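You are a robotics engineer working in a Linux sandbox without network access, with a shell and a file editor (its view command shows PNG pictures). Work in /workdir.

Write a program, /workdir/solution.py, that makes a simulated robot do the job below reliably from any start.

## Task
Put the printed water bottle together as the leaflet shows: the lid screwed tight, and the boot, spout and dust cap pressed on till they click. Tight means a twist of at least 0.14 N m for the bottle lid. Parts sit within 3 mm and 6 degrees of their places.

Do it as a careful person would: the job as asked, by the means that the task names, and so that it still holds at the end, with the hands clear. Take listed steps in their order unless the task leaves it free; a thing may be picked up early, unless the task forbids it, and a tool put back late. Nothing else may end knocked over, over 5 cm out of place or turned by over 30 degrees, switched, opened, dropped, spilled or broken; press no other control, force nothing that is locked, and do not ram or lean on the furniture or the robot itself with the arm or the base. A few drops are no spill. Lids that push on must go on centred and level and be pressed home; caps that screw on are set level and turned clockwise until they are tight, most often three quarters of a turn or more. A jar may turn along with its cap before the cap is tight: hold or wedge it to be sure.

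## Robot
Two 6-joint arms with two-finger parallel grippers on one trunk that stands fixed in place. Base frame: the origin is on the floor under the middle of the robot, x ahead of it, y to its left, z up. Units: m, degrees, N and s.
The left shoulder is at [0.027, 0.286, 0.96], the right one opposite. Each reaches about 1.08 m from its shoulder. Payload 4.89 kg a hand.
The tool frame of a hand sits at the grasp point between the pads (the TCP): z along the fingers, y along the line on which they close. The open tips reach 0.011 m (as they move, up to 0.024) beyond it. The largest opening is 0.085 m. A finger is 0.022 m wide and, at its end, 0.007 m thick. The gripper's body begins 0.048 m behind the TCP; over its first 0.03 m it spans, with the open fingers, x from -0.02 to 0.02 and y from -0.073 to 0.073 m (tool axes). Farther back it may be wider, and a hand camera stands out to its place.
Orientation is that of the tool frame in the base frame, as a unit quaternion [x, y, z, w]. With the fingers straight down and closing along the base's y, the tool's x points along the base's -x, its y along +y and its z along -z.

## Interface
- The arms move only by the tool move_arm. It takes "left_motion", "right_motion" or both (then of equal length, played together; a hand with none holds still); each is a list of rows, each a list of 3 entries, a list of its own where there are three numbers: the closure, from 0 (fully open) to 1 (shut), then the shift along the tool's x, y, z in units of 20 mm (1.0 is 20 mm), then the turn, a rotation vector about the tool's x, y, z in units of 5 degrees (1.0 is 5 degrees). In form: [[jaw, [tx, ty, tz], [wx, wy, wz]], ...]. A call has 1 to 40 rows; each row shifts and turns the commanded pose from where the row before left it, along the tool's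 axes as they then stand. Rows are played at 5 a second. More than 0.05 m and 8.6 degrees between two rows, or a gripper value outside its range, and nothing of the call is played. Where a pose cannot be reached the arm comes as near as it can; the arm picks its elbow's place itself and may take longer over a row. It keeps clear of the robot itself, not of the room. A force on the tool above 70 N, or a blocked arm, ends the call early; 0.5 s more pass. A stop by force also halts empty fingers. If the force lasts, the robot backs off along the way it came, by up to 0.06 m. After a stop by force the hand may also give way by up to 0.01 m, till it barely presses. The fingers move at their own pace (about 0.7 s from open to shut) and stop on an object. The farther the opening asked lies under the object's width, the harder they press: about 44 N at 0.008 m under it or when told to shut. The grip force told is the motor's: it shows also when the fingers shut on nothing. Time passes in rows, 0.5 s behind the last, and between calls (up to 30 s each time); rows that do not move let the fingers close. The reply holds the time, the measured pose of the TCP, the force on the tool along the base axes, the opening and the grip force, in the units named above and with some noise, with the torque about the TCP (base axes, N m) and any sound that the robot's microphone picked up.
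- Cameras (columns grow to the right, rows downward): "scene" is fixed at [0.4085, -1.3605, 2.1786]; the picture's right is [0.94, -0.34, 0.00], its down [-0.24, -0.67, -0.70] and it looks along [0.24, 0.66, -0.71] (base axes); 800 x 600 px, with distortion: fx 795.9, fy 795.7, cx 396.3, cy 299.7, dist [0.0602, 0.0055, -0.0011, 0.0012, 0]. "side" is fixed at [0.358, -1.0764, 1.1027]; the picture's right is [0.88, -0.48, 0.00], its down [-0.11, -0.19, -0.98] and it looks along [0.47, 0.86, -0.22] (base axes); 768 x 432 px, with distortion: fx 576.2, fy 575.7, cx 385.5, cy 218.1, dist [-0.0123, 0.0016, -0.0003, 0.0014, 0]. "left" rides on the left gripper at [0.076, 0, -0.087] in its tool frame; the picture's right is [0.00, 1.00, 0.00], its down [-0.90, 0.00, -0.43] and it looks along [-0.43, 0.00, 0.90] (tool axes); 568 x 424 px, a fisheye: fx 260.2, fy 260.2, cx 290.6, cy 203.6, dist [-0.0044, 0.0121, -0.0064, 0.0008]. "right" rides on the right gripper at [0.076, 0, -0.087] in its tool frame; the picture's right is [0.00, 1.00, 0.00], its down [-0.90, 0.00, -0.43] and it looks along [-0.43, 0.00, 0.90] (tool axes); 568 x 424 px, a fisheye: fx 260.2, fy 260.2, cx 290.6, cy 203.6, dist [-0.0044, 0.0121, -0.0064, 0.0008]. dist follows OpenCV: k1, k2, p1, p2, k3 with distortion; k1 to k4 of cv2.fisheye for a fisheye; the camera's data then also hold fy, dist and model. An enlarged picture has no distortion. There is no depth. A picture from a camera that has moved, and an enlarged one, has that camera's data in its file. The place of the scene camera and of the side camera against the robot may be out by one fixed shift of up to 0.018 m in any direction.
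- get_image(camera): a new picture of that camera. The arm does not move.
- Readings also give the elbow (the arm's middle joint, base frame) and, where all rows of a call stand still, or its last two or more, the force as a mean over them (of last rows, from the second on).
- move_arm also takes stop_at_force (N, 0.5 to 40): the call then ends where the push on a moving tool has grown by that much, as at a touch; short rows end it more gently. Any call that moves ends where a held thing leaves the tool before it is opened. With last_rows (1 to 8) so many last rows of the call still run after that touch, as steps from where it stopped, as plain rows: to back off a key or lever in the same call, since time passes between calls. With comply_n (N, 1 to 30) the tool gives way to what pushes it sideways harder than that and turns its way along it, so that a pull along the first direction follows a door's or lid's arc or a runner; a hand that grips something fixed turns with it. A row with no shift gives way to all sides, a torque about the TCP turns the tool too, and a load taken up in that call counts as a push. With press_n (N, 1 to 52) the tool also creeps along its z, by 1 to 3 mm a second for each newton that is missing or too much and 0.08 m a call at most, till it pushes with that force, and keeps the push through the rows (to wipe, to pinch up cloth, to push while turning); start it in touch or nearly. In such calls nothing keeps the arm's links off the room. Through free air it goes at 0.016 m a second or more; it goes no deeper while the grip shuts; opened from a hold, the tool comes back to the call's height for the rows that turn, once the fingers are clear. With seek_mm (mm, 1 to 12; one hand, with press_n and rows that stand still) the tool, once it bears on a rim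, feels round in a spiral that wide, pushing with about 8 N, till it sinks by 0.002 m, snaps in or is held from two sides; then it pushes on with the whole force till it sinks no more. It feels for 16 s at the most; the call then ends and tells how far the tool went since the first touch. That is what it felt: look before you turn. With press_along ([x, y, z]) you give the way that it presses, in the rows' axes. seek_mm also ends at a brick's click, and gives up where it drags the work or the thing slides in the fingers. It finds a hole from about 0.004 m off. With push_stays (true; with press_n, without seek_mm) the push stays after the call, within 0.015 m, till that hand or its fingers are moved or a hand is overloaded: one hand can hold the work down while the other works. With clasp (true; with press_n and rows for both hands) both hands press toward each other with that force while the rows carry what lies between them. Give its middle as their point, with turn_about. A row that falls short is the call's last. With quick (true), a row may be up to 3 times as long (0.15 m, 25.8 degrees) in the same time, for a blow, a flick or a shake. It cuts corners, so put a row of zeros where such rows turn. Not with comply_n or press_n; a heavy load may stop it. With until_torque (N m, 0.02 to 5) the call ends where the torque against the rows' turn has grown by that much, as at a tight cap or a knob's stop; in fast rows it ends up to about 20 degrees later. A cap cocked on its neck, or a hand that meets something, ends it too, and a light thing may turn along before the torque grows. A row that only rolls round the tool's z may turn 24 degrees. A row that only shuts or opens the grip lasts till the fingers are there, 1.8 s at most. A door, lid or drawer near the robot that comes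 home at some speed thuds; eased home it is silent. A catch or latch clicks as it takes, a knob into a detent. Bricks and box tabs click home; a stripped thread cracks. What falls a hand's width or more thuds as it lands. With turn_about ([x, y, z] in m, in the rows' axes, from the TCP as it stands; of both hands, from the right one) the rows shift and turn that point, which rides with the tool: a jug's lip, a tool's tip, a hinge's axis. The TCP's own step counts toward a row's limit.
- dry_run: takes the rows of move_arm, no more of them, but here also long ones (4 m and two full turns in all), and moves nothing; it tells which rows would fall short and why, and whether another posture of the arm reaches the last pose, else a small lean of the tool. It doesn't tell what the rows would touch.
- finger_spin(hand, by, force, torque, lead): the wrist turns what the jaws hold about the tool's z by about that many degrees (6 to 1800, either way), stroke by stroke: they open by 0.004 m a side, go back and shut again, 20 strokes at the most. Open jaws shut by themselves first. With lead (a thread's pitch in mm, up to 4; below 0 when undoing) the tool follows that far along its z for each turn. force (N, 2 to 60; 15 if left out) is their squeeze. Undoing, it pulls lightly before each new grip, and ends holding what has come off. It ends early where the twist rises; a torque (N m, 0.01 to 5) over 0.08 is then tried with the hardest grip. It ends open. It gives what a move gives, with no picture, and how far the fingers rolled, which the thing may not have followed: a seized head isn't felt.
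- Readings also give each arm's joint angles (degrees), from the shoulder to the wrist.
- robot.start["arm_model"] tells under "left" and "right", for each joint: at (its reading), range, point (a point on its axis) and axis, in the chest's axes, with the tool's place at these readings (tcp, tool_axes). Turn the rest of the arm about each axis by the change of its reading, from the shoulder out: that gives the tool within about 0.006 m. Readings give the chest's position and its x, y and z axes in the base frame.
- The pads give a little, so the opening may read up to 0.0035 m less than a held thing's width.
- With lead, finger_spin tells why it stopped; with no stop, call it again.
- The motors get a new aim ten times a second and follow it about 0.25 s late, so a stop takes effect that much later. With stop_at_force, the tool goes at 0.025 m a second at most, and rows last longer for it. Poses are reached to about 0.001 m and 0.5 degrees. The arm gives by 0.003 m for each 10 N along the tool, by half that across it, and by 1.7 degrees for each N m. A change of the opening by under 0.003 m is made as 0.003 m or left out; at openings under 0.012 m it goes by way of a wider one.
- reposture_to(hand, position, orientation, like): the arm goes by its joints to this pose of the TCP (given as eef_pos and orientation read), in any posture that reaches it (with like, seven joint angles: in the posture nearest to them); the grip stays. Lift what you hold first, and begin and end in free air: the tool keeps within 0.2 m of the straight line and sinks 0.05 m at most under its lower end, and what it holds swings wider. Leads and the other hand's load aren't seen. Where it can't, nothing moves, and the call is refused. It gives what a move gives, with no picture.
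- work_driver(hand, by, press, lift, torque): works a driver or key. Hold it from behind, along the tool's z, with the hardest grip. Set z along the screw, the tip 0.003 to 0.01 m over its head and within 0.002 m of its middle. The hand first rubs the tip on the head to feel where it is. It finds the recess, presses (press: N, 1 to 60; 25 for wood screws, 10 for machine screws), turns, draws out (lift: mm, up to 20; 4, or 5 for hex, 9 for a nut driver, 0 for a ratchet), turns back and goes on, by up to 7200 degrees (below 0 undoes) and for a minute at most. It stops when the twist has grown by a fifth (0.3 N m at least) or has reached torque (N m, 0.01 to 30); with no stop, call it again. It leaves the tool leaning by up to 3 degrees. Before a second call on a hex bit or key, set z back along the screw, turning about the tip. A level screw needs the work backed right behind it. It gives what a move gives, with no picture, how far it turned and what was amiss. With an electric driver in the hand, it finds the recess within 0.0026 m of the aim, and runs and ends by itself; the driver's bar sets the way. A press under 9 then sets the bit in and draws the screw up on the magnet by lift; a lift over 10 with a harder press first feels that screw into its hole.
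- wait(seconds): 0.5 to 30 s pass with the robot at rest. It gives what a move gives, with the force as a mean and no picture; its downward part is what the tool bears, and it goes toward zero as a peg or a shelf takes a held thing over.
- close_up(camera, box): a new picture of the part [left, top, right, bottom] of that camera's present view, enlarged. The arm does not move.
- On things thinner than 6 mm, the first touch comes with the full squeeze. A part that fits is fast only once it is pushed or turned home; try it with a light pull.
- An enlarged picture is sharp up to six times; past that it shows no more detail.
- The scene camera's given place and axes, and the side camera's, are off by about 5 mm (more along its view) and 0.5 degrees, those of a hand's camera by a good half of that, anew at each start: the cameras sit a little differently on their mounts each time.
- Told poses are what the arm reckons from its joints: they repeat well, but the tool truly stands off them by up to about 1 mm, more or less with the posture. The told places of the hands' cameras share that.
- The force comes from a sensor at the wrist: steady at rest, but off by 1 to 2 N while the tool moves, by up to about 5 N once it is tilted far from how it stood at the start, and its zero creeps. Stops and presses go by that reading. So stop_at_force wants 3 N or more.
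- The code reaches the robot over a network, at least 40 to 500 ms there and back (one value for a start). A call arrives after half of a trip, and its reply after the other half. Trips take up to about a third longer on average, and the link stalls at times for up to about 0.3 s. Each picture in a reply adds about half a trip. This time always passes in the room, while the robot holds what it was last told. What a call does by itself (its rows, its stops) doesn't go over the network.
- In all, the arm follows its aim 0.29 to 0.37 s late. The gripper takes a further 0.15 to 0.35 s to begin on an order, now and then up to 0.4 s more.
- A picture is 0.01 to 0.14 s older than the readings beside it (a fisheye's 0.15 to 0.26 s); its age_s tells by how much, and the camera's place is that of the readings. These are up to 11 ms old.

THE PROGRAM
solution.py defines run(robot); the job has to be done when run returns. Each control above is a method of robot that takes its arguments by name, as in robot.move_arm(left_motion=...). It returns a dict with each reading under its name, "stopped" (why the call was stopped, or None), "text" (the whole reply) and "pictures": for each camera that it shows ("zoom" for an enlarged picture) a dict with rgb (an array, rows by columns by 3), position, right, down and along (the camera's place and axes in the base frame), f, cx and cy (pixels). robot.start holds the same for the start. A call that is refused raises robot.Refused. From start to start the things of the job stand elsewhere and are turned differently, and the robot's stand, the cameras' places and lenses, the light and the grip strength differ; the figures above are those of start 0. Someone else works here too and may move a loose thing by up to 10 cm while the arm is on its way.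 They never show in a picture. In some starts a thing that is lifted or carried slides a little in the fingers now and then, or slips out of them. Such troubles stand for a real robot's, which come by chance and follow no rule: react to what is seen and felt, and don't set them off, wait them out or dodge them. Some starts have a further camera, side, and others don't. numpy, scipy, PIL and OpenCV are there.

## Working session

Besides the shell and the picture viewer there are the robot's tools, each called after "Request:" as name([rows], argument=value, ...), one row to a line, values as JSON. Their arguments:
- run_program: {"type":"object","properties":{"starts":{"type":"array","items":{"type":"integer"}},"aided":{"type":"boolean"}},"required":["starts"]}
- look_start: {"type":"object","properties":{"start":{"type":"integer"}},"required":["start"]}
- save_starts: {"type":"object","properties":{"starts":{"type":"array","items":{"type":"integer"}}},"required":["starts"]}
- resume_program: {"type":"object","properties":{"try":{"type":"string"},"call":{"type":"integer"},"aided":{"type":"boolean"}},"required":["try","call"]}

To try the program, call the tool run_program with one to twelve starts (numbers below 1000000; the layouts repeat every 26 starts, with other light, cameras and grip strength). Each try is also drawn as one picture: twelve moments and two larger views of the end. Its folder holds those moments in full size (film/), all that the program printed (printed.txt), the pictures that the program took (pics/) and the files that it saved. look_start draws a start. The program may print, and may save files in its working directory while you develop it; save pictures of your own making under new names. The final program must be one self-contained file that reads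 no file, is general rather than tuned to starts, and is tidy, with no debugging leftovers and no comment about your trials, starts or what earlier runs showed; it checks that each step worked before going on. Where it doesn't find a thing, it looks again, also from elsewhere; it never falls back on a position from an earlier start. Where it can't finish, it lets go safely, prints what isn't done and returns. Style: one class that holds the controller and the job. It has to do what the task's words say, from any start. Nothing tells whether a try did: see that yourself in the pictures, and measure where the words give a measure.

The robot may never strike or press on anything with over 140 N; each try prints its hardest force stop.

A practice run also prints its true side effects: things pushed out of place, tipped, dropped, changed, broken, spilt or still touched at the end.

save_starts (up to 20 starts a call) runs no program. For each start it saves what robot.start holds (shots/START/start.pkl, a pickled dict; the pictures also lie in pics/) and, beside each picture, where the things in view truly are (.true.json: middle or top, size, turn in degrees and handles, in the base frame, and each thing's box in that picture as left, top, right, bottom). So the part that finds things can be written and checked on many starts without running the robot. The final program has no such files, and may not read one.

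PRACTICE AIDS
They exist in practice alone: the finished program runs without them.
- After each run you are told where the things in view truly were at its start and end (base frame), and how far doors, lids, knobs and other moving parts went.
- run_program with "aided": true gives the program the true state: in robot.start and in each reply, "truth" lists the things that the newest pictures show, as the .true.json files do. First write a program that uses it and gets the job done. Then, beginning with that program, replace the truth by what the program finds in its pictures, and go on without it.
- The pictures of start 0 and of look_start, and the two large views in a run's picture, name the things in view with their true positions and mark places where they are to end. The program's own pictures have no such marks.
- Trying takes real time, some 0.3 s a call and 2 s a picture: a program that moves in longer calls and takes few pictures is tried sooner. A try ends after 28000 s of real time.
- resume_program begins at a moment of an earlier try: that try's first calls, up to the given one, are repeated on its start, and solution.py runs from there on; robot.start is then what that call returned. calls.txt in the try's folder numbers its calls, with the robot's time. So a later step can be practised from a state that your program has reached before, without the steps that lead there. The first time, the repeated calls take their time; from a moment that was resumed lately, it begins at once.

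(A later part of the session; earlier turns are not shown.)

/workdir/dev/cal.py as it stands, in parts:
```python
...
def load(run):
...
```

View /workdir/start0/pics/000_scene.png

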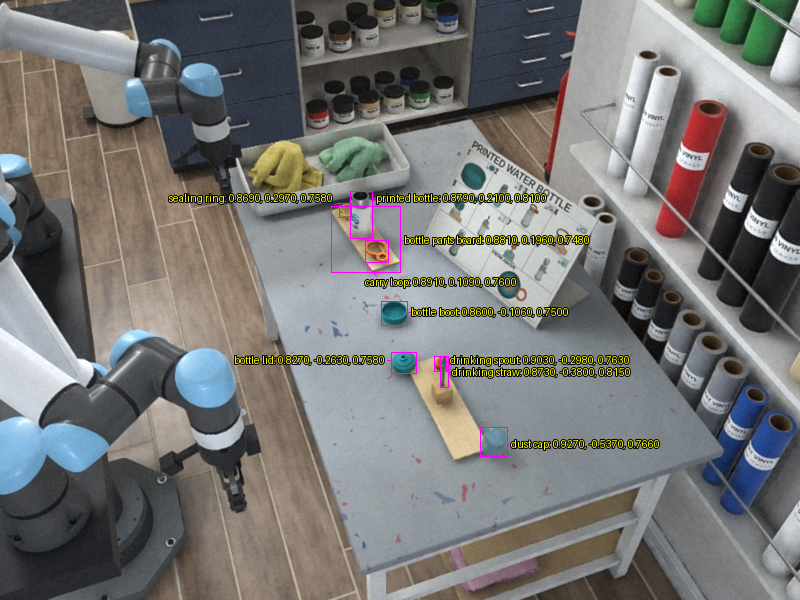

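```bash
cd /workdir; python3 -c "
import json,glob
for s in list(range(13))+list(range(26,39)):
    T={}
    for f in glob.glob(f'shots/{s}/pics/*.true.json'):
        for t in json.load(open(f))['things']: T[t['name']]=t
    o=[]
    for n in ['bottle boot','printed bottle','carry loop','sealing ring','bottle lid','drinking straw','drinking spout','dust cap']:
        t=T.get(n)
        o.append('-' if not t else '%s %.2f,%.2f t%d'%(n.split()[-1][:3],t['centre'][0],t['centre'][1],t['tilt'])+(' y%d'%t['yaw'] if n in('printed bottle','carry loop') else ''))
    print(s,' | '.join(o))
"
```

```text
0 boo 0.86,-0.11 t0 | bot 0.88,0.21 t0 y-83 | loo 0.89,0.11 t0 y-83 | rin 0.87,0.30 t0 | lid 0.83,-0.26 t10 | str 0.87,-0.38 t0 | spo 0.90,-0.30 t0 | cap 0.93,-0.54 t11
1 boo 0.88,-0.17 t0 | bot 0.84,0.16 t90 y-139 | loo 0.88,0.05 t0 y-91 | rin 0.89,0.24 t0 | lid 0.91,-0.33 t14 | str 0.88,-0.43 t0 | spo 0.93,-0.47 t24 | cap 0.85,-0.54 t0
2 boo 0.88,0.01 t0 | bot 0.84,0.32 t0 y-82 | loo 0.85,0.22 t0 y-82 | rin 0.83,0.41 t0 | lid 0.91,-0.16 t12 | str 0.88,-0.28 t0 | spo 0.86,-0.42 t0 | cap 0.92,-0.43 t13
3 boo 0.87,-0.01 t0 | bot 0.86,0.33 t90 y19 | loo 0.89,0.22 t0 y-91 | rin 0.89,0.41 t0 | lid 0.90,-0.19 t0 | str 0.86,-0.27 t0 | spo 0.88,-0.32 t0 | cap 0.90,-0.40 t0
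4 boo 0.90,-0.09 t0 | bot 0.85,0.23 t90 y-128 | loo 0.85,0.12 t0 y-88 | rin 0.84,0.30 t0 | lid 0.86,-0.25 t10 | str 0.89,-0.38 t0 | spo 0.89,-0.33 t0 | cap 0.89,-0.51 t0
5 boo 0.89,-0.09 t0 | bot 0.85,0.21 t0 y-84 | loo 0.86,0.11 t0 y-84 | rin 0.84,0.30 t0 | lid 0.86,-0.28 t15 | str 0.88,-0.38 t0 | spo 0.84,-0.36 t0 | cap 0.82,-0.52 t14
6 boo 0.89,-0.18 t0 | bot 0.90,0.10 t81 y3 | loo 0.87,0.01 t0 y-87 | rin 0.86,0.20 t0 | lid 0.88,-0.36 t14 | str 0.88,-0.48 t0 | spo 0.93,-0.55 t21 | cap 0.84,-0.63 t19
7 boo 0.87,-0.14 t0 | bot 0.88,0.17 t0 y-86 | loo 0.89,0.07 t0 y-86 | rin 0.87,0.26 t0 | lid 0.83,-0.35 t11 | str 0.88,-0.45 t0 | spo 0.90,-0.40 t0 | cap 0.83,-0.51 t0
8 boo 0.86,-0.02 t0 | bot 0.91,0.33 t90 y2 | loo 0.89,0.23 t0 y-80 | rin 0.86,0.41 t0 | lid 0.88,-0.19 t0 | str 0.88,-0.27 t0 | spo 0.93,-0.36 t20 | cap 0.83,-0.39 t17
9 boo 0.88,-0.04 t0 | bot 0.84,0.26 t90 y-152 | loo 0.88,0.16 t0 y-92 | rin 0.88,0.35 t0 | lid 0.91,-0.22 t14 | str 0.88,-0.33 t0 | spo 0.88,-0.52 t110 | cap 0.82,-0.29 t13
10 boo 0.90,-0.10 t0 | bot 0.79,0.21 t84 y-90 | loo 0.84,0.11 t0 y-90 | rin 0.84,0.30 t0 | lid 0.86,-0.28 t0 | str 0.86,-0.38 t0 | spo 0.93,-0.45 t0 | cap 0.83,-0.53 t18
11 boo 0.87,0.01 t0 | bot 0.84,0.31 t90 y-139 | loo 0.89,0.22 t0 y-78 | rin 0.85,0.41 t0 | lid 0.84,-0.17 t10 | str 0.89,-0.28 t0 | spo 0.88,-0.37 t0 | cap 0.89,-0.45 t16
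12 boo 0.91,-0.05 t0 | bot 0.91,0.27 t90 y3 | loo 0.88,0.18 t0 y-91 | rin 0.89,0.37 t0 | lid 0.91,-0.22 t0 | str 0.88,-0.31 t0 | spo 0.93,-0.35 t23 | cap 0.87,-0.40 t0
26 boo 0.86,-0.11 t0 | bot 0.88,0.21 t0 y-83 | loo 0.89,0.11 t0 y-83 | rin 0.87,0.30 t0 | lid 0.83,-0.26 t10 | str 0.87,-0.38 t0 | spo 0.90,-0.30 t0 | cap 0.93,-0.54 t11
27 boo 0.88,-0.17 t0 | bot 0.84,0.16 t90 y-139 | loo 0.88,0.05 t0 y-91 | rin 0.89,0.24 t0 | lid 0.91,-0.33 t14 | str 0.88,-0.43 t0 | spo 0.93,-0.47 t24 | cap 0.85,-0.54 t0
28 boo 0.88,0.01 t0 | bot 0.84,0.32 t0 y-82 | loo 0.85,0.22 t0 y-82 | rin 0.83,0.41 t0 | lid 0.91,-0.16 t12 | str 0.88,-0.28 t0 | spo 0.86,-0.42 t0 | cap 0.92,-0.43 t13
29 boo 0.87,-0.01 t0 | bot 0.86,0.33 t90 y19 | loo 0.89,0.22 t0 y-91 | rin 0.89,0.41 t0 | lid 0.90,-0.19 t0 | str 0.86,-0.27 t0 | spo 0.88,-0.32 t0 | cap 0.90,-0.40 t0
30 boo 0.90,-0.09 t0 | bot 0.85,0.23 t90 y-128 | loo 0.85,0.12 t0 y-88 | rin 0.84,0.30 t0 | lid 0.86,-0.25 t10 | str 0.89,-0.38 t0 | spo 0.89,-0.33 t0 | cap 0.89,-0.51 t0
31 boo 0.89,-0.09 t0 | bot 0.85,0.21 t0 y-84 | loo 0.86,0.11 t0 y-84 | rin 0.84,0.30 t0 | lid 0.86,-0.28 t15 | str 0.88,-0.38 t0 | spo 0.84,-0.36 t0 | cap 0.82,-0.52 t14
32 boo 0.89,-0.18 t0 | bot 0.90,0.10 t81 y3 | loo 0.87,0.01 t0 y-87 | rin 0.86,0.20 t0 | lid 0.88,-0.36 t14 | str 0.88,-0.48 t0 | spo 0.93,-0.55 t21 | cap 0.84,-0.63 t19
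33 boo 0.87,-0.14 t0 | bot 0.88,0.17 t0 y-86 | loo 0.89,0.07 t0 y-86 | rin 0.87,0.26 t0 | lid 0.83,-0.35 t11 | str 0.88,-0.45 t0 | spo 0.90,-0.40 t0 | cap 0.83,-0.51 t0
34 boo 0.86,-0.02 t0 | bot 0.91,0.33 t90 y2 | loo 0.89,0.23 t0 y-80 | rin 0.86,0.41 t0 | lid 0.88,-0.19 t0 | str 0.88,-0.27 t0 | spo 0.93,-0.36 t20 | cap 0.83,-0.39 t17
35 boo 0.88,-0.04 t0 | bot 0.84,0.26 t90 y-152 | loo 0.88,0.16 t0 y-92 | rin 0.88,0.35 t0 | lid 0.91,-0.22 t14 | str 0.88,-0.33 t0 | spo 0.88,-0.52 t110 | cap 0.82,-0.29 t13
36 boo 0.90,-0.10 t0 | bot 0.79,0.21 t84 y-90 | loo 0.84,0.11 t0 y-90 | rin 0.84,0.30 t0 | lid 0.86,-0.28 t0 | str 0.86,-0.38 t0 | spo 0.93,-0.45 t0 | cap 0.83,-0.53 t18
37 boo 0.87,0.01 t0 | bot 0.84,0.31 t90 y-139 | loo 0.89,0.22 t0 y-78 | rin 0.85,0.41 t0 | lid 0.84,-0.17 t10 | str 0.89,-0.28 t0 | spo 0.88,-0.37 t0 | cap 0.89,-0.45 t16
38 boo 0.91,-0.05 t0 | bot 0.91,0.27 t90 y3 | loo 0.88,0.18 t0 y-91 | rin 0.89,0.37 t0 | lid 0.91,-0.22 t0 | str 0.88,-0.31 t0 | spo 0.93,-0.35 t23 | cap 0.87,-0.40 t0
```

```bash
cd /workdir; cat runs/028_start26/printed.txt | cut -c1-220 | head -70; cat runs/029_start26/printed.txt | cut -c1-200 | head -50
```

```text
press [0.701, 0.0005, 0.8792] F [-6.1, -4.4, 26.7] T [0.07, 0.09, 0.01] w 0.0544 41.1 | None | {}
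0 0.05 [-0.9, -1.0, 23.8] [0.7008, 0.0009, 0.8789] (66.0, -102.0, -27.0, [0.703, 0.001, 0.872]) 
1 0.03 [-1.6, -0.7, 25.8] [0.7011, 0.0014, 0.8787] (46.0, -102.0, -27.0, [0.703, 0.001, 0.872]) 
2 0.04 [1.4, 1.9, 23.1] [0.7014, 0.0017, 0.8784] (26.0, -102.0, -27.0, [0.703, 0.001, 0.872]) 
3 0.04 [1.0, 1.5, 25.4] [0.702, 0.0017, 0.8782] (6.0, -102.0, -27.0, [0.703, 0.001, 0.871]) 
4 0.04 [0.6, 0.7, 25.3] [0.7022, 0.0018, 0.8779] (-14.0, -102.0, -27.0, [0.703, 0.001, 0.871]) 
5 0.04 [2.8, 0.2, 25.0] [0.7025, 0.0017, 0.8777] (-34.0, -102.0, -27.0, [0.702, 0.001, 0.871]) 
6 0.09 [3.1, 0.5, 23.2] [0.703, 0.0016, 0.8774] (-53.0, -103.0, -28.0, [0.702, 0.001, 0.871]) 
7 0.12 [-0.1, -2.1, 24.1] [0.7021, 0.0006, 0.8774] (-59.0, -117.0, -36.0, [0.701, 0.0, 0.871]) 
8 0.16 [0.1, -0.2, 25.4] [0.702, 0.0012, 0.8769] (-59.0, -137.0, -47.0, [0.701, 0.002, 0.871]) 
9 0.14 [-0.6, -1.0, 26.3] [0.7017, 0.0007, 0.8768] (-59.0, -157.0, -57.0, [0.701, 0.001, 0.871]) 
10 0.14 [-0.6, -0.9, 24.8] [0.7014, 0.0006, 0.8767] (-59.0, -176.0, -67.0, [0.701, 0.002, 0.871]) 
11 0.22 [-1.4, -1.8, 25.0] [0.7021, 0.0011, 0.8766] (-60.0, 164.0, -78.0, [0.701, 0.003, 0.871]) 
up [0.7018, 0.0009, 0.8766] F [2.6, 0.9, 10.9] T [-0.12, -0.09, 0.05] w 0.0544 40.7 | None | {}
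(-60.0, 164.0, -78.0, [0.701, 0.003, 0.871])
straw [0.8734, -0.3803, 0.8933] F [0.1, -0.2, -0.1] T [0.02, 0.0, 0.02] w 0.0071 46.5 | None | {}
pulled [0.8726, -0.3799, 0.944] F [0.1, -0.1, -1.3] T [0.0, 0.01, -0.01] w 0.0071 46.6 | None | {}
    straw ([0.698, 0.003, 0.97], -88.0, 0, [0.903, 1.038])
    lid ([0.701, 0.003, 0.871], 104.0, 0, [0.857, 0.884])
in [0.7018, 0.0024, 0.9981] F [0.0, -0.2, -0.2] T [0.02, -0.01, 0.01] w 0.0071 46.9 | None | {}
    straw ([0.702, 0.003, 0.92], -88.0, 0, [0.853, 0.988])
in2 [0.702, 0.0023, 0.9115] F [-0.3, -0.2, 1.0] T [-0.01, 0.0, 0.01] w 0.0071 46.4 | stopped in row 20 (right hand): the force on the tool changed by as much as was asked; the commanded pose now lies on the row's line, a
    straw ([0.702, 0.003, 0.834], -88.0, 0, [0.766, 0.901])
    lid ([0.701, 0.003, 0.871], 104.0, 0, [0.857, 0.884])
    straw ([0.702, 0.003, 0.834], -88.0, 0, [0.766, 0.901])
spout [0.9022, -0.2979, 0.7744] F [0.0, -0.3, 0.1] T [0.05, 0.01, 0.01] w 0.0272 50.3 | None | {}
    spout ([0.701, 0.003, 0.928], 81.0, 0, [0.912, 0.943])
    lid ([0.701, 0.003, 0.871], 104.0, 0, [0.857, 0.884])
touch [0.7012, 0.0026, 0.9108] F [0.0, 0.2, 0.1] T [-0.03, 0.03, 0.01] w 0.0272 49.8 | stopped in row 14 (right hand): the force on the tool changed by as much as was asked; the commanded pose now lie
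    spout ([0.702, 0.003, 0.9], 81.0, 0, [0.884, 0.915])
    lid ([0.701, 0.003, 0.871], 104.0, 0, [0.857, 0.884])
press8 [0.7013, 0.0027, 0.9108] F [-0.6, -0.6, 7.1] T [-0.08, 0.1, 0.02] w 0.0272 49.8 | None | {}
    spout ([0.702, 0.003, 0.9], 81.0, 0, [0.884, 0.915])
press15 [0.7014, 0.0026, 0.9105] F [0.9, 0.1, 14.0] T [-0.11, 0.07, 0.03] w 0.0272 49.4 | None | {}
    spout ([0.702, 0.003, 0.899], 81.0, 1, [0.884, 0.915])
press22 [0.7011, 0.0026, 0.9033] F [-1.3, -0.5, 11.2] T [0.02, -0.06, 0.02] w 0.0265 49.5 | None | {}
    spout ([0.703, 0.003, 0.894], 74.0, 5, [0.877, 0.911])
press30 [0.7013, 0.0026, 0.9011] F [-5.1, -1.5, 29.6] T [-0.06, 0.04, 0.01] w 0.0265 49.7 | None | {'heard': 'snap'}
    spout ([0.702, 0.003, 0.893], 73.0, 0, [0.877, 0.908])
up [0.7015, 0.0031, 0.9012] F [-1.9, -1.6, 12.8] T [0.13, -0.12, 0.01] w 0.0265 49.9 | None | {}
    spout ([0.702, 0.003, 0.893], 73.0, 0, [0.877, 0.908])
    cap ([0.927, -0.536, 0.766], -15.0, 11, [0.739, 0.793])
cap [0.9279, -0.5355, 0.7854] F [-0.4, -0.6, 3.2] T [0.1, 0.06, 0.03] w 0.0459 18.7 | None | {}
    cap ([0.743, -0.498, 0.761], -13.0, 0, [0.74, 0.783])
cap [0.7429, -0.4983, 0.7708] F [0.1, -0.5, -0.7] T [0.06, 0.0, 0.03] w 0.0456 21.5 | None | {}
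    cap ([0.699, 0.003, 0.94], -13.0, 0, [0.918, 0.962])
    lid ([0.702, 0.003, 0.87], 104.0, 0, [0.857, 0.884])
touch [0.7028, 0.0036, 0.9073] F [-0.6, -0.6, 0.2] T [0.04, -0.07, 0.0] w 0.0476 35.3 | stopped in row 21 (right hand): the force on the tool changed by as much as was asked; the commanded pose now li
    cap ([0.703, 0.004, 0.898], -13.0, 0, [0.877, 0.92])
    lid ([0.702, 0.003, 0.87], 104.0, 0, [0.857, 0.884])
press8 [0.7029, 0.0036, 0.9072] F [-1.1, -1.1, 7.6] T [-0.03, 0.05, 0.0] w 0.0476 35.8 | None | {}
    cap ([0.703, 0.004, 0.898], -13.0, 0, [0.877, 0.92])
press15 [0.7031, 0.0037, 0.9071] F [-1.4, -0.7, 15.1] T [-0.16, 0.14, 0.0] w 0.0476 35.3 | None | {}
    cap ([0.703, 0.004, 0.898], -13.0, 0, [0.877, 0.92])
press22 [0.7034, 0.0036, 0.9065] F [0.8, 0.2, 20.8] T [-0.31, 0.09, 0.02] w 0.0476 35.3 | None | {}
    cap ([0.703, 0.004, 0.898], -13.0, 2, [0.875, 0.92])
press30 [0.7027, 0.0034, 0.9003] F [-6.3, -3.1, 30.9] T [-0.25, 0.11, -0.01] w 0.0473 45.5 | None | {'heard': 'snap'}
    cap ([0.702, 0.004, 0.895], -15.0, 0, [0.873, 0.916])
up [0.703, 0.0034, 0.9004] F [-2.6, -1.2, 13.1] T [-0.12, -0.09, -0.01] w 0.0473 45.1 | None | {}
    cap ([0.702, 0.004, 0.895], -15.0, 0, [0.873, 0.916])
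```

```bash
cd /workdir; for r in 024 025; do echo == $r; cat runs/${r}_start26/printed.txt | cut -c1-170 | head -60; done; cat runs/028_start26/calls.txt | head -12 | cut -c1-200
```

```text
== 024
boot [0.8601, -0.1349, 0.7716] F [0.2, 0.5, -0.1] T [-0.09, 0.03, 0.01] w 0.0037 45.0 | None | {}
    boot ([0.861, -0.105, 0.77], -8.0, 0, [0.76, 0.78])
    boot ([0.701, 0.001, 0.75], -8.0, 0, [0.74, 0.76])
touch [0.7009, 0.0, 0.8679] F [-0.1, -0.1, 1.4] T [-0.04, -0.07, -0.01] w 0.0445 49.7 | stopped in row 9 (left hand): the force on the tool changed by as much as was aske
press [0.7016, 0.0001, 0.8664] F [-6.3, 4.0, 29.8] T [0.09, 0.2, 0.02] w 0.0445 49.4 | None | {'heard': 'snap'}
touch [0.701, 0.0018, 0.8646] F [-0.2, 0.4, 0.9] T [-0.07, -0.04, -0.01] w 0.0547 19.3 | stopped in row 12 (left hand): the force on the tool changed by as much as was as
    loop ([0.702, -0.013, 0.848], -83.0, 0, [0.844, 0.852])
    bottle ([0.701, 0.001, 0.806], -83.0, 0, [0.744, 0.868])
wall [0.8657, 0.3201, 0.7816] F [0.0, -0.1, 1.2] T [-0.02, -0.01, 0.0] w 0.0061 48.4 | None | {}
    ring ([0.7, 0.001, 0.886], -84.0, 1, [0.883, 0.889])
    bottle ([0.701, 0.001, 0.806], -83.0, 0, [0.744, 0.868])
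touch [0.6981, 0.0244, 0.8927] F [0.1, -0.4, 1.3] T [0.03, -0.01, -0.01] w 0.0061 48.1 | stopped in row 7 (left hand): the force on the tool changed by as much as was ask
    ring ([0.701, 0.001, 0.87], -84.0, 1, [0.867, 0.873])
    ring ([0.701, 0.001, 0.855], -83.0, 0, [0.852, 0.857])
    ring ([0.701, 0.001, 0.855], -83.0, 0, [0.852, 0.857])
    lid ([0.827, -0.263, 0.758], -111.0, 10, [0.738, 0.778])
lid [0.8271, -0.2628, 0.7691] F [-0.3, -0.1, 0.6] T [0.0, -0.04, 0.01] w 0.0564 27.6 | None | {}
    lid ([0.749, -0.198, 0.753], -106.0, 0, [0.74, 0.767])
lid [0.7486, -0.1978, 0.7638] F [-0.3, 0.1, 0.3] T [0.0, -0.03, 0.0] w 0.0547 44.9 | None | {}
    lid ([0.7, 0.001, 0.9], -105.0, 0, [0.886, 0.914])
    bottle ([0.701, 0.001, 0.806], -83.0, 0, [0.744, 0.868])
touch [0.7014, 0.0008, 0.8894] F [0.1, 0.3, 0.7] T [0.0, -0.03, 0.0] w 0.0547 45.2 | stopped in row 9 (right hand): the force on the tool changed by as much as was asked;
    lid ([0.701, 0.001, 0.879], -106.0, 0, [0.865, 0.893])
    ring ([0.701, 0.001, 0.855], -83.0, 0, [0.852, 0.857])
    loop ([0.702, -0.013, 0.848], -83.0, 0, [0.844, 0.852])
    bottle ([0.701, 0.001, 0.806], -83.0, 0, [0.744, 0.868])
["right joints allow a turn about the tool's z of: [40.0, -300.0]"]
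== 025
    lid ([0.701, 0.001, 0.879], -106.0, 0, [0.865, 0.893])
    bottle ([0.701, 0.001, 0.806], -83.0, 0, [0.744, 0.868])
turn0 [0.7011, 0.0012, 0.8882] F [-1.8, 0.8, 5.7] T [0.04, 0.05, 0.0] w 0.0558 47.0 | None | {}
      [('lid', -151.0, 0, [0.701, 0.002, 0.879]), ('bottle', -87.0, 0, [0.701, 0.002, 0.806]), ('boot', -12.0, 0, [0.701, 0.002, 0.75]), ('loop', -87.0, 0, [0.702, -0.012
turn1 [0.7017, 0.0008, 0.8878] F [0.7, 1.2, 5.3] T [-0.03, 0.07, 0.02] w 0.0558 47.0 | None | {}
      [('lid', 164.0, 0, [0.702, 0.001, 0.878]), ('bottle', -90.0, 0, [0.702, 0.001, 0.806]), ('boot', -15.0, 0, [0.702, 0.001, 0.75]), ('loop', -90.0, 0, [0.701, -0.012,
turn2 [0.7019, 0.0008, 0.8872] F [-0.3, -0.2, 5.3] T [-0.17, -0.11, 0.04] w 0.0558 47.4 | None | {}
      [('lid', 119.0, 0, [0.702, 0.001, 0.878]), ('bottle', -90.0, 0, [0.702, 0.001, 0.806]), ('boot', -16.0, 0, [0.702, 0.001, 0.75]), ('loop', -90.0, 0, [0.702, -0.012,
turn3 [0.7016, 0.0009, 0.8867] F [0.9, -0.5, 5.0] T [-0.13, -0.06, 0.03] w 0.0558 47.4 | None | {}
      [('lid', 74.0, 0, [0.702, 0.001, 0.877]), ('bottle', -91.0, 0, [0.702, 0.001, 0.806]), ('boot', -16.0, 0, [0.702, 0.001, 0.75]), ('loop', -91.0, 0, [0.701, -0.012, 
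turn4 [0.702, 0.0006, 0.8861] F [0.5, -0.5, 6.1] T [-0.3, 0.07, 0.03] w 0.0558 47.6 | None | {}
      [('lid', 30.0, 0, [0.702, 0.001, 0.877]), ('bottle', -91.0, 0, [0.702, 0.001, 0.806]), ('boot', -16.0, 0, [0.702, 0.001, 0.75]), ('loop', -91.0, 0, [0.701, -0.012, 
turn5 [0.7016, 0.0002, 0.8857] F [0.0, -0.5, 5.6] T [-0.2, 0.2, 0.02] w 0.0558 47.5 | None | {}
      [('lid', -16.0, 0, [0.702, 0.0, 0.876]), ('bottle', -92.0, 0, [0.702, 0.001, 0.806]), ('boot', -17.0, 0, [0.702, 0.001, 0.75]), ('loop', -92.0, 0, [0.701, -0.013, 0
turn6 [0.7019, 0.0003, 0.8853] F [0.1, -1.0, 5.6] T [-0.01, 0.12, 0.02] w 0.0558 47.2 | None | {}
      [('lid', -61.0, 0, [0.702, 0.0, 0.876]), ('bottle', -93.0, 0, [0.702, 0.0, 0.806]), ('boot', -19.0, 0, [0.702, 0.0, 0.75]), ('loop', -93.0, 0, [0.701, -0.013, 0.848
turn7 [0.7005, 0.0008, 0.8834] F [-1.1, -0.1, 5.2] T [-0.07, 0.05, 0.02] w 0.0558 44.4 | None | {}
      [('lid', -106.0, 0, [0.701, 0.001, 0.875]), ('bottle', -96.0, 0, [0.701, 0.001, 0.806]), ('boot', -21.0, 0, [0.701, 0.001, 0.75]), ('loop', -96.0, 0, [0.7, -0.013, 
turn8 [0.7026, 0.001, 0.8831] F [1.9, 0.9, 4.3] T [0.0, -0.16, 0.03] w 0.0558 43.6 | None | {}
      [('lid', -150.0, 0, [0.703, 0.0, 0.875]), ('bottle', -100.0, 0, [0.703, 0.001, 0.806]), ('boot', -26.0, 0, [0.703, 0.001, 0.75]), ('loop', -100.0, 0, [0.7, -0.013, 
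turn9 [0.7022, 0.0002, 0.883] F [1.9, 0.2, 6.9] T [-0.12, -0.13, 0.03] w 0.0558 44.4 | None | {}
      [('lid', 165.0, 1, [0.702, 0.0, 0.874]), ('bottle', -101.0, 1, [0.703, 0.0, 0.806]), ('boot', -26.0, 0, [0.703, 0.001, 0.75]), ('loop', -101.0, 1, [0.699, -0.013, 0
turn10 [0.7022, -0.0, 0.8825] F [1.9, -0.6, 5.2] T [-0.2, -0.06, 0.04] w 0.0558 44.0 | None | {}
      [('lid', 120.0, 1, [0.702, 0.0, 0.874]), ('bottle', -101.0, 0, [0.702, 0.0, 0.806]), ('boot', -26.0, 0, [0.703, 0.0, 0.75]), ('loop', -101.0, 0, [0.699, -0.013, 0.8
turn11 [0.7017, -0.0002, 0.8822] F [0.9, -0.8, 4.9] T [-0.08, 0.04, 0.03] w 0.0558 44.5 | None | {}
      [('lid', 75.0, 1, [0.701, 0.001, 0.874]), ('bottle', -102.0, 1, [0.702, 0.0, 0.807]), ('boot', -27.0, 1, [0.702, 0.0, 0.75]), ('loop', -102.0, 1, [0.698, -0.013, 0.
turn12 [0.7015, -0.0, 0.8816] F [0.8, -1.9, 5.9] T [-0.15, 0.16, 0.03] w 0.0558 44.5 | None | {}
      [('lid', 30.0, 1, [0.702, 0.001, 0.873]), ('bottle', -101.0, 1, [0.702, 0.001, 0.806]), ('boot', -26.0, 1, [0.703, 0.001, 0.75]), ('loop', -101.0, 1, [0.699, -0.012
turn13 [0.7016, -0.0003, 0.8808] F [-0.7, -1.1, 5.2] T [0.01, 0.1, 0.02] w 0.0558 43.8 | None | {}
      [('lid', -16.0, 0, [0.702, 0.001, 0.872]), ('bottle', -102.0, 0, [0.702, 0.001, 0.806]), ('boot', -27.0, 0, [0.702, 0.001, 0.75]), ('loop', -102.0, 0, [0.699, -0.01
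ight_contact_force: [-0.7, -1.1, 5.2]
right_ft_torque: [0.01, 0.1, 0.02]
right_width: 0.0558
right_grip_force: 43.8
right_joint angles: [23.1, 43.3, 0.0, 68.6, 111.8, 89.8, 150.2]
right_elbow: [0.3258, -0.2989, 1.2689]
right joints allow a turn about the tool's z of: [20.0, -320.0]
chest position: [-0.0001, 0.0001, 0.96]
chest axes: [[1.0, 0.0, 0.0001], [0.0, 1.0, 0.0001], [-0.0001, -0.0001, 1.0]]
1 0.1 s get_image
2 2.2 s move_arm
3 3.9 s move_arm
4 6.6 s move_arm
5 7.7 s move_arm
6 9.2 s move_arm
7 9.2 s close_up
8 10.2 s move_arm
9 10.2 s get_image
10 12.0 s move_arm
11 12.9 s move_arm
12 14.2 s move_arm
```

```bash
cd /workdir; for r in 026 027; do echo == $r; cat runs/${r}_start26/printed.txt | cut -c1-230 | head -40; done; ls runs/028_start26 runs/028_start26/pics | head -30
```

```text
== 026
turn0 [0.7003, 0.0007, 0.8791] F [-1.0, -0.8, 5.9] T [-0.05, 0.06, 0.03] w 0.0544 40.8 | None | {}
      [('lid', -36.0, 0.872), ('bottle', -103.0, 0.806), ('boot', -28.0, 0.75), ('loop', -103.0, 0.848)]
turn1 [0.7004, 0.001, 0.8789] F [0.5, 1.0, 5.2] T [0.01, 0.03, 0.02] w 0.0544 40.8 | None | {}
      [('lid', -56.0, 0.872), ('bottle', -103.0, 0.806), ('boot', -28.0, 0.75), ('loop', -103.0, 0.848)]
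turn2 [0.7009, 0.0005, 0.8788] F [1.4, -0.2, 5.8] T [-0.01, -0.09, 0.02] w 0.0544 40.5 | None | {}
      [('lid', -76.0, 0.872), ('bottle', -106.0, 0.806), ('boot', -31.0, 0.75), ('loop', -106.0, 0.848)]
turn3 [0.7013, 0.0008, 0.8784] F [0.9, -1.4, 5.4] T [-0.05, 0.07, 0.03] w 0.0544 40.7 | None | {}
      [('lid', -96.0, 0.871), ('bottle', -106.0, 0.806), ('boot', -31.0, 0.75), ('loop', -106.0, 0.848)]
turn4 [0.7015, 0.0005, 0.8782] F [1.1, -1.1, 5.3] T [-0.07, 0.07, 0.03] w 0.0544 41.5 | None | {}
      [('lid', -116.0, 0.871), ('bottle', -107.0, 0.806), ('boot', -32.0, 0.75), ('loop', -107.0, 0.848)]
turn5 [0.7015, 0.0005, 0.8781] F [1.5, -1.8, 7.2] T [-0.1, 0.14, 0.03] w 0.0544 40.9 | None | {}
      [('lid', -136.0, 0.871), ('bottle', -108.0, 0.806), ('boot', -33.0, 0.75), ('loop', -108.0, 0.848)]
turn6 [0.701, -0.0001, 0.8779] F [-0.5, -1.8, 7.9] T [-0.31, 0.06, 0.03] w 0.0544 40.9 | None | {}
      [('lid', -156.0, 0.871), ('bottle', -111.0, 0.806), ('boot', -36.0, 0.75), ('loop', -111.0, 0.848)]
turn7 [0.7012, 0.0004, 0.8778] F [1.2, -1.6, 5.1] T [-0.1, -0.06, 0.05] w 0.0544 40.6 | None | {}
      [('lid', -176.0, 0.871), ('bottle', -122.0, 0.806), ('boot', -47.0, 0.75), ('loop', -122.0, 0.848)]
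turn8 [0.7007, 0.0004, 0.8778] F [0.3, -0.2, 5.3] T [-0.02, 0.03, 0.08] w 0.0544 40.7 | None | {}
      [('lid', 164.0, 0.871), ('bottle', -139.0, 0.806), ('boot', -63.0, 0.75), ('loop', -140.0, 0.848)]
turn9 [0.7011, 0.0005, 0.8778] F [1.8, -1.2, 4.8] T [-0.06, -0.1, 0.07] w 0.0544 41.6 | None | {}
      [('lid', 144.0, 0.871), ('bottle', -159.0, 0.806), ('boot', -81.0, 0.75), ('loop', -159.0, 0.848)]
turn10 [0.7011, 0.0007, 0.8777] F [0.4, -0.2, 0.7] T [0.0, -0.16, -0.05] w 0.0544 40.5 | stopped in row 4 (right hand): the torque grew by the amount asked; the commanded pose is now the measured one | {}
      [('lid', 137.0, 0.871), ('bottle', -165.0, 0.806), ('boot', -83.0, 0.75), ('loop', -165.0, 0.848)]
turn11 [0.7017, 0.0015, 0.8777] F [0.1, 0.6, 0.6] T [-0.04, -0.03, -0.01] w 0.0544 40.7 | stopped in row 3 (right hand): the torque grew by the amount asked; the commanded pose is now the measured one | {}
      [('lid', 131.0, 0.871), ('bottle', -171.0, 0.806), ('boot', -87.0, 0.75), ('loop', -172.0, 0.848)]
turn12 [0.7023, 0.0018, 0.8777] F [0.5, 0.2, 0.9] T [-0.02, 0.0, -0.03] w 0.0544 40.8 | stopped in row 3 (right hand): the torque grew by the amount asked; the commanded pose is now the measured one | {}
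      [('lid', 124.0, 0.871), ('bottle', -178.0, 0.806), ('boot', -90.0, 0.75), ('loop', -178.0, 0.848)]
turn13 [0.7025, 0.0023, 0.8777] F [0.2, 0.3, 0.6] T [0.02, -0.06, 0.0] w 0.0544 40.6 | stopped in row 3 (right hand): the torque grew by the amount asked; the commanded pose is now the measured one | {}
      [('lid', 117.0, 0.871), ('bottle', 175.0, 0.806), ('boot', -94.0, 0.75), ('loop', 175.0, 0.848)]
turn14 [0.7032, 0.0025, 0.8775] F [0.1, -0.1, 0.4] T [0.0, -0.05, -0.04] w 0.0544 40.8 | stopped in row 4 (right hand): the torque grew by the amount asked; the commanded pose is now the measured one | {}
      [('lid', 110.0, 0.871), ('bottle', 168.0, 0.806), ('boot', -98.0, 0.75), ('loop', 168.0, 0.848)]
== 027
[  4.7092  61.1519  90.4524 168.6254  15.699  107.645 ] [[0.0599 0.4201 0.96  ]
 [0.0486 0.2826 0.96  ]
 [0.4303 0.3826 1.1652]
 [0.6161 0.3673 0.8204]
 [0.6057 0.2407 0.8204]
 [0.701  0.1363 0.8237]]
hold [0.7022, 0.0249, 0.8192] F [2.0, 3.4, 0.6] T [-0.64, 0.1, 0.01] w 0.0537 48.3 | None | {}
0 0.02 -0.05 1.8 (-5.0, -106.0, 0.871) 
1 0.03 0.01 3.2 (-10.0, -106.0, 0.871) 
2 -0.01 -0.01 1.8 (-15.0, -106.0, 0.871) 
3 -0.02 -0.06 1.5 (-20.0, -106.0, 0.871) 
4 0.02 -0.11 1.9 (-25.0, -106.0, 0.871) 
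5 0.04 -0.17 2.5 (-30.0, -106.0, 0.871) 
6 -0.02 -0.03 1.1 (-35.0, -106.0, 0.871) 
7 0.03 -0.16 2.7 (-40.0, -106.0, 0.871) 
8 0.05 -0.11 2.4 (-42.0, -106.0, 0.871) 
9 0.05 -0.1 2.4 (-44.0, -106.0, 0.871) 
10 0.03 -0.05 2.1 (-46.0, -106.0, 0.871) 
11 0.03 -0.05 0.3 (-48.0, -106.0, 0.871) 
12 -0.01 0.03 2.8 (-50.0, -106.0, 0.871) 
13 0.08 -0.1 2.6 (-52.0, -106.0, 0.871) 
14 0.18 -0.18 0.4 (-54.0, -106.0, 0.871) 
15 0.22 -0.27 1.3 (-56.0, -106.0, 0.871) 
16 0.31 -0.33 3.0 (-56.0, -107.0, 0.871) 
17 0.46 -0.38 1.0 (-57.0, -108.0, 0.871) 
18 0.48 -0.44 2.0 (-58.0, -109.0, 0.871) 
19 0.61 -0.5 1.9 (-59.0, -110.0, 0.871) 
20 0.84 -0.67 1.8 (-59.0, -111.0, 0.871) 
21 0.06 -0.13 1.4 (-60.0, -114.0, 0.871) 
22 0.17 -0.2 2.2 (-60.0, -116.0, 0.871) 
23 0.31 -0.23 3.2 (-60.0, -117.0, 0.871) 
24 0.39 -0.3 3.9 (-61.0, -119.0, 0.871) 
25 0.4 -0.36 3.5 (-60.0, -121.0, 0.871) 
26 0.46 -0.36 4.0 (-60.0, -123.0, 0.871) 
27 0.47 -0.37 4.1 (-60.0, -125.0, 0.871) 
28 0.02 0.07 3.5 (-61.0, -127.0, 0.871) 
29 0.11 -0.14 2.9 (-61.0, -129.0, 0.871) 
30 0.06 -0.07 2.7 (-61.0, -131.0, 0.871) 
31 0.06 -0.09 3.1 (-61.0, -133.0, 0.871) 
32 0.29 -0.28 4.0 (-61.0, -135.0, 0.871) 
runs/028_start26:
calls.txt
film
film.png
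pics
printed.txt
solution.py

runs/028_start26/pics:
151_scene.json
151_scene.png
153_scene.json
153_scene.png
155_scene.json
155_scene.png
157_scene.json
157_scene.png
159_scene.json
159_scene.png
161_scene.json
161_scene.png
163_scene.json
163_scene.png
165_scene.json
165_scene.png
167_scene.json
167_scene.png
169_scene.json
169_scene.png
171_scene.json
```

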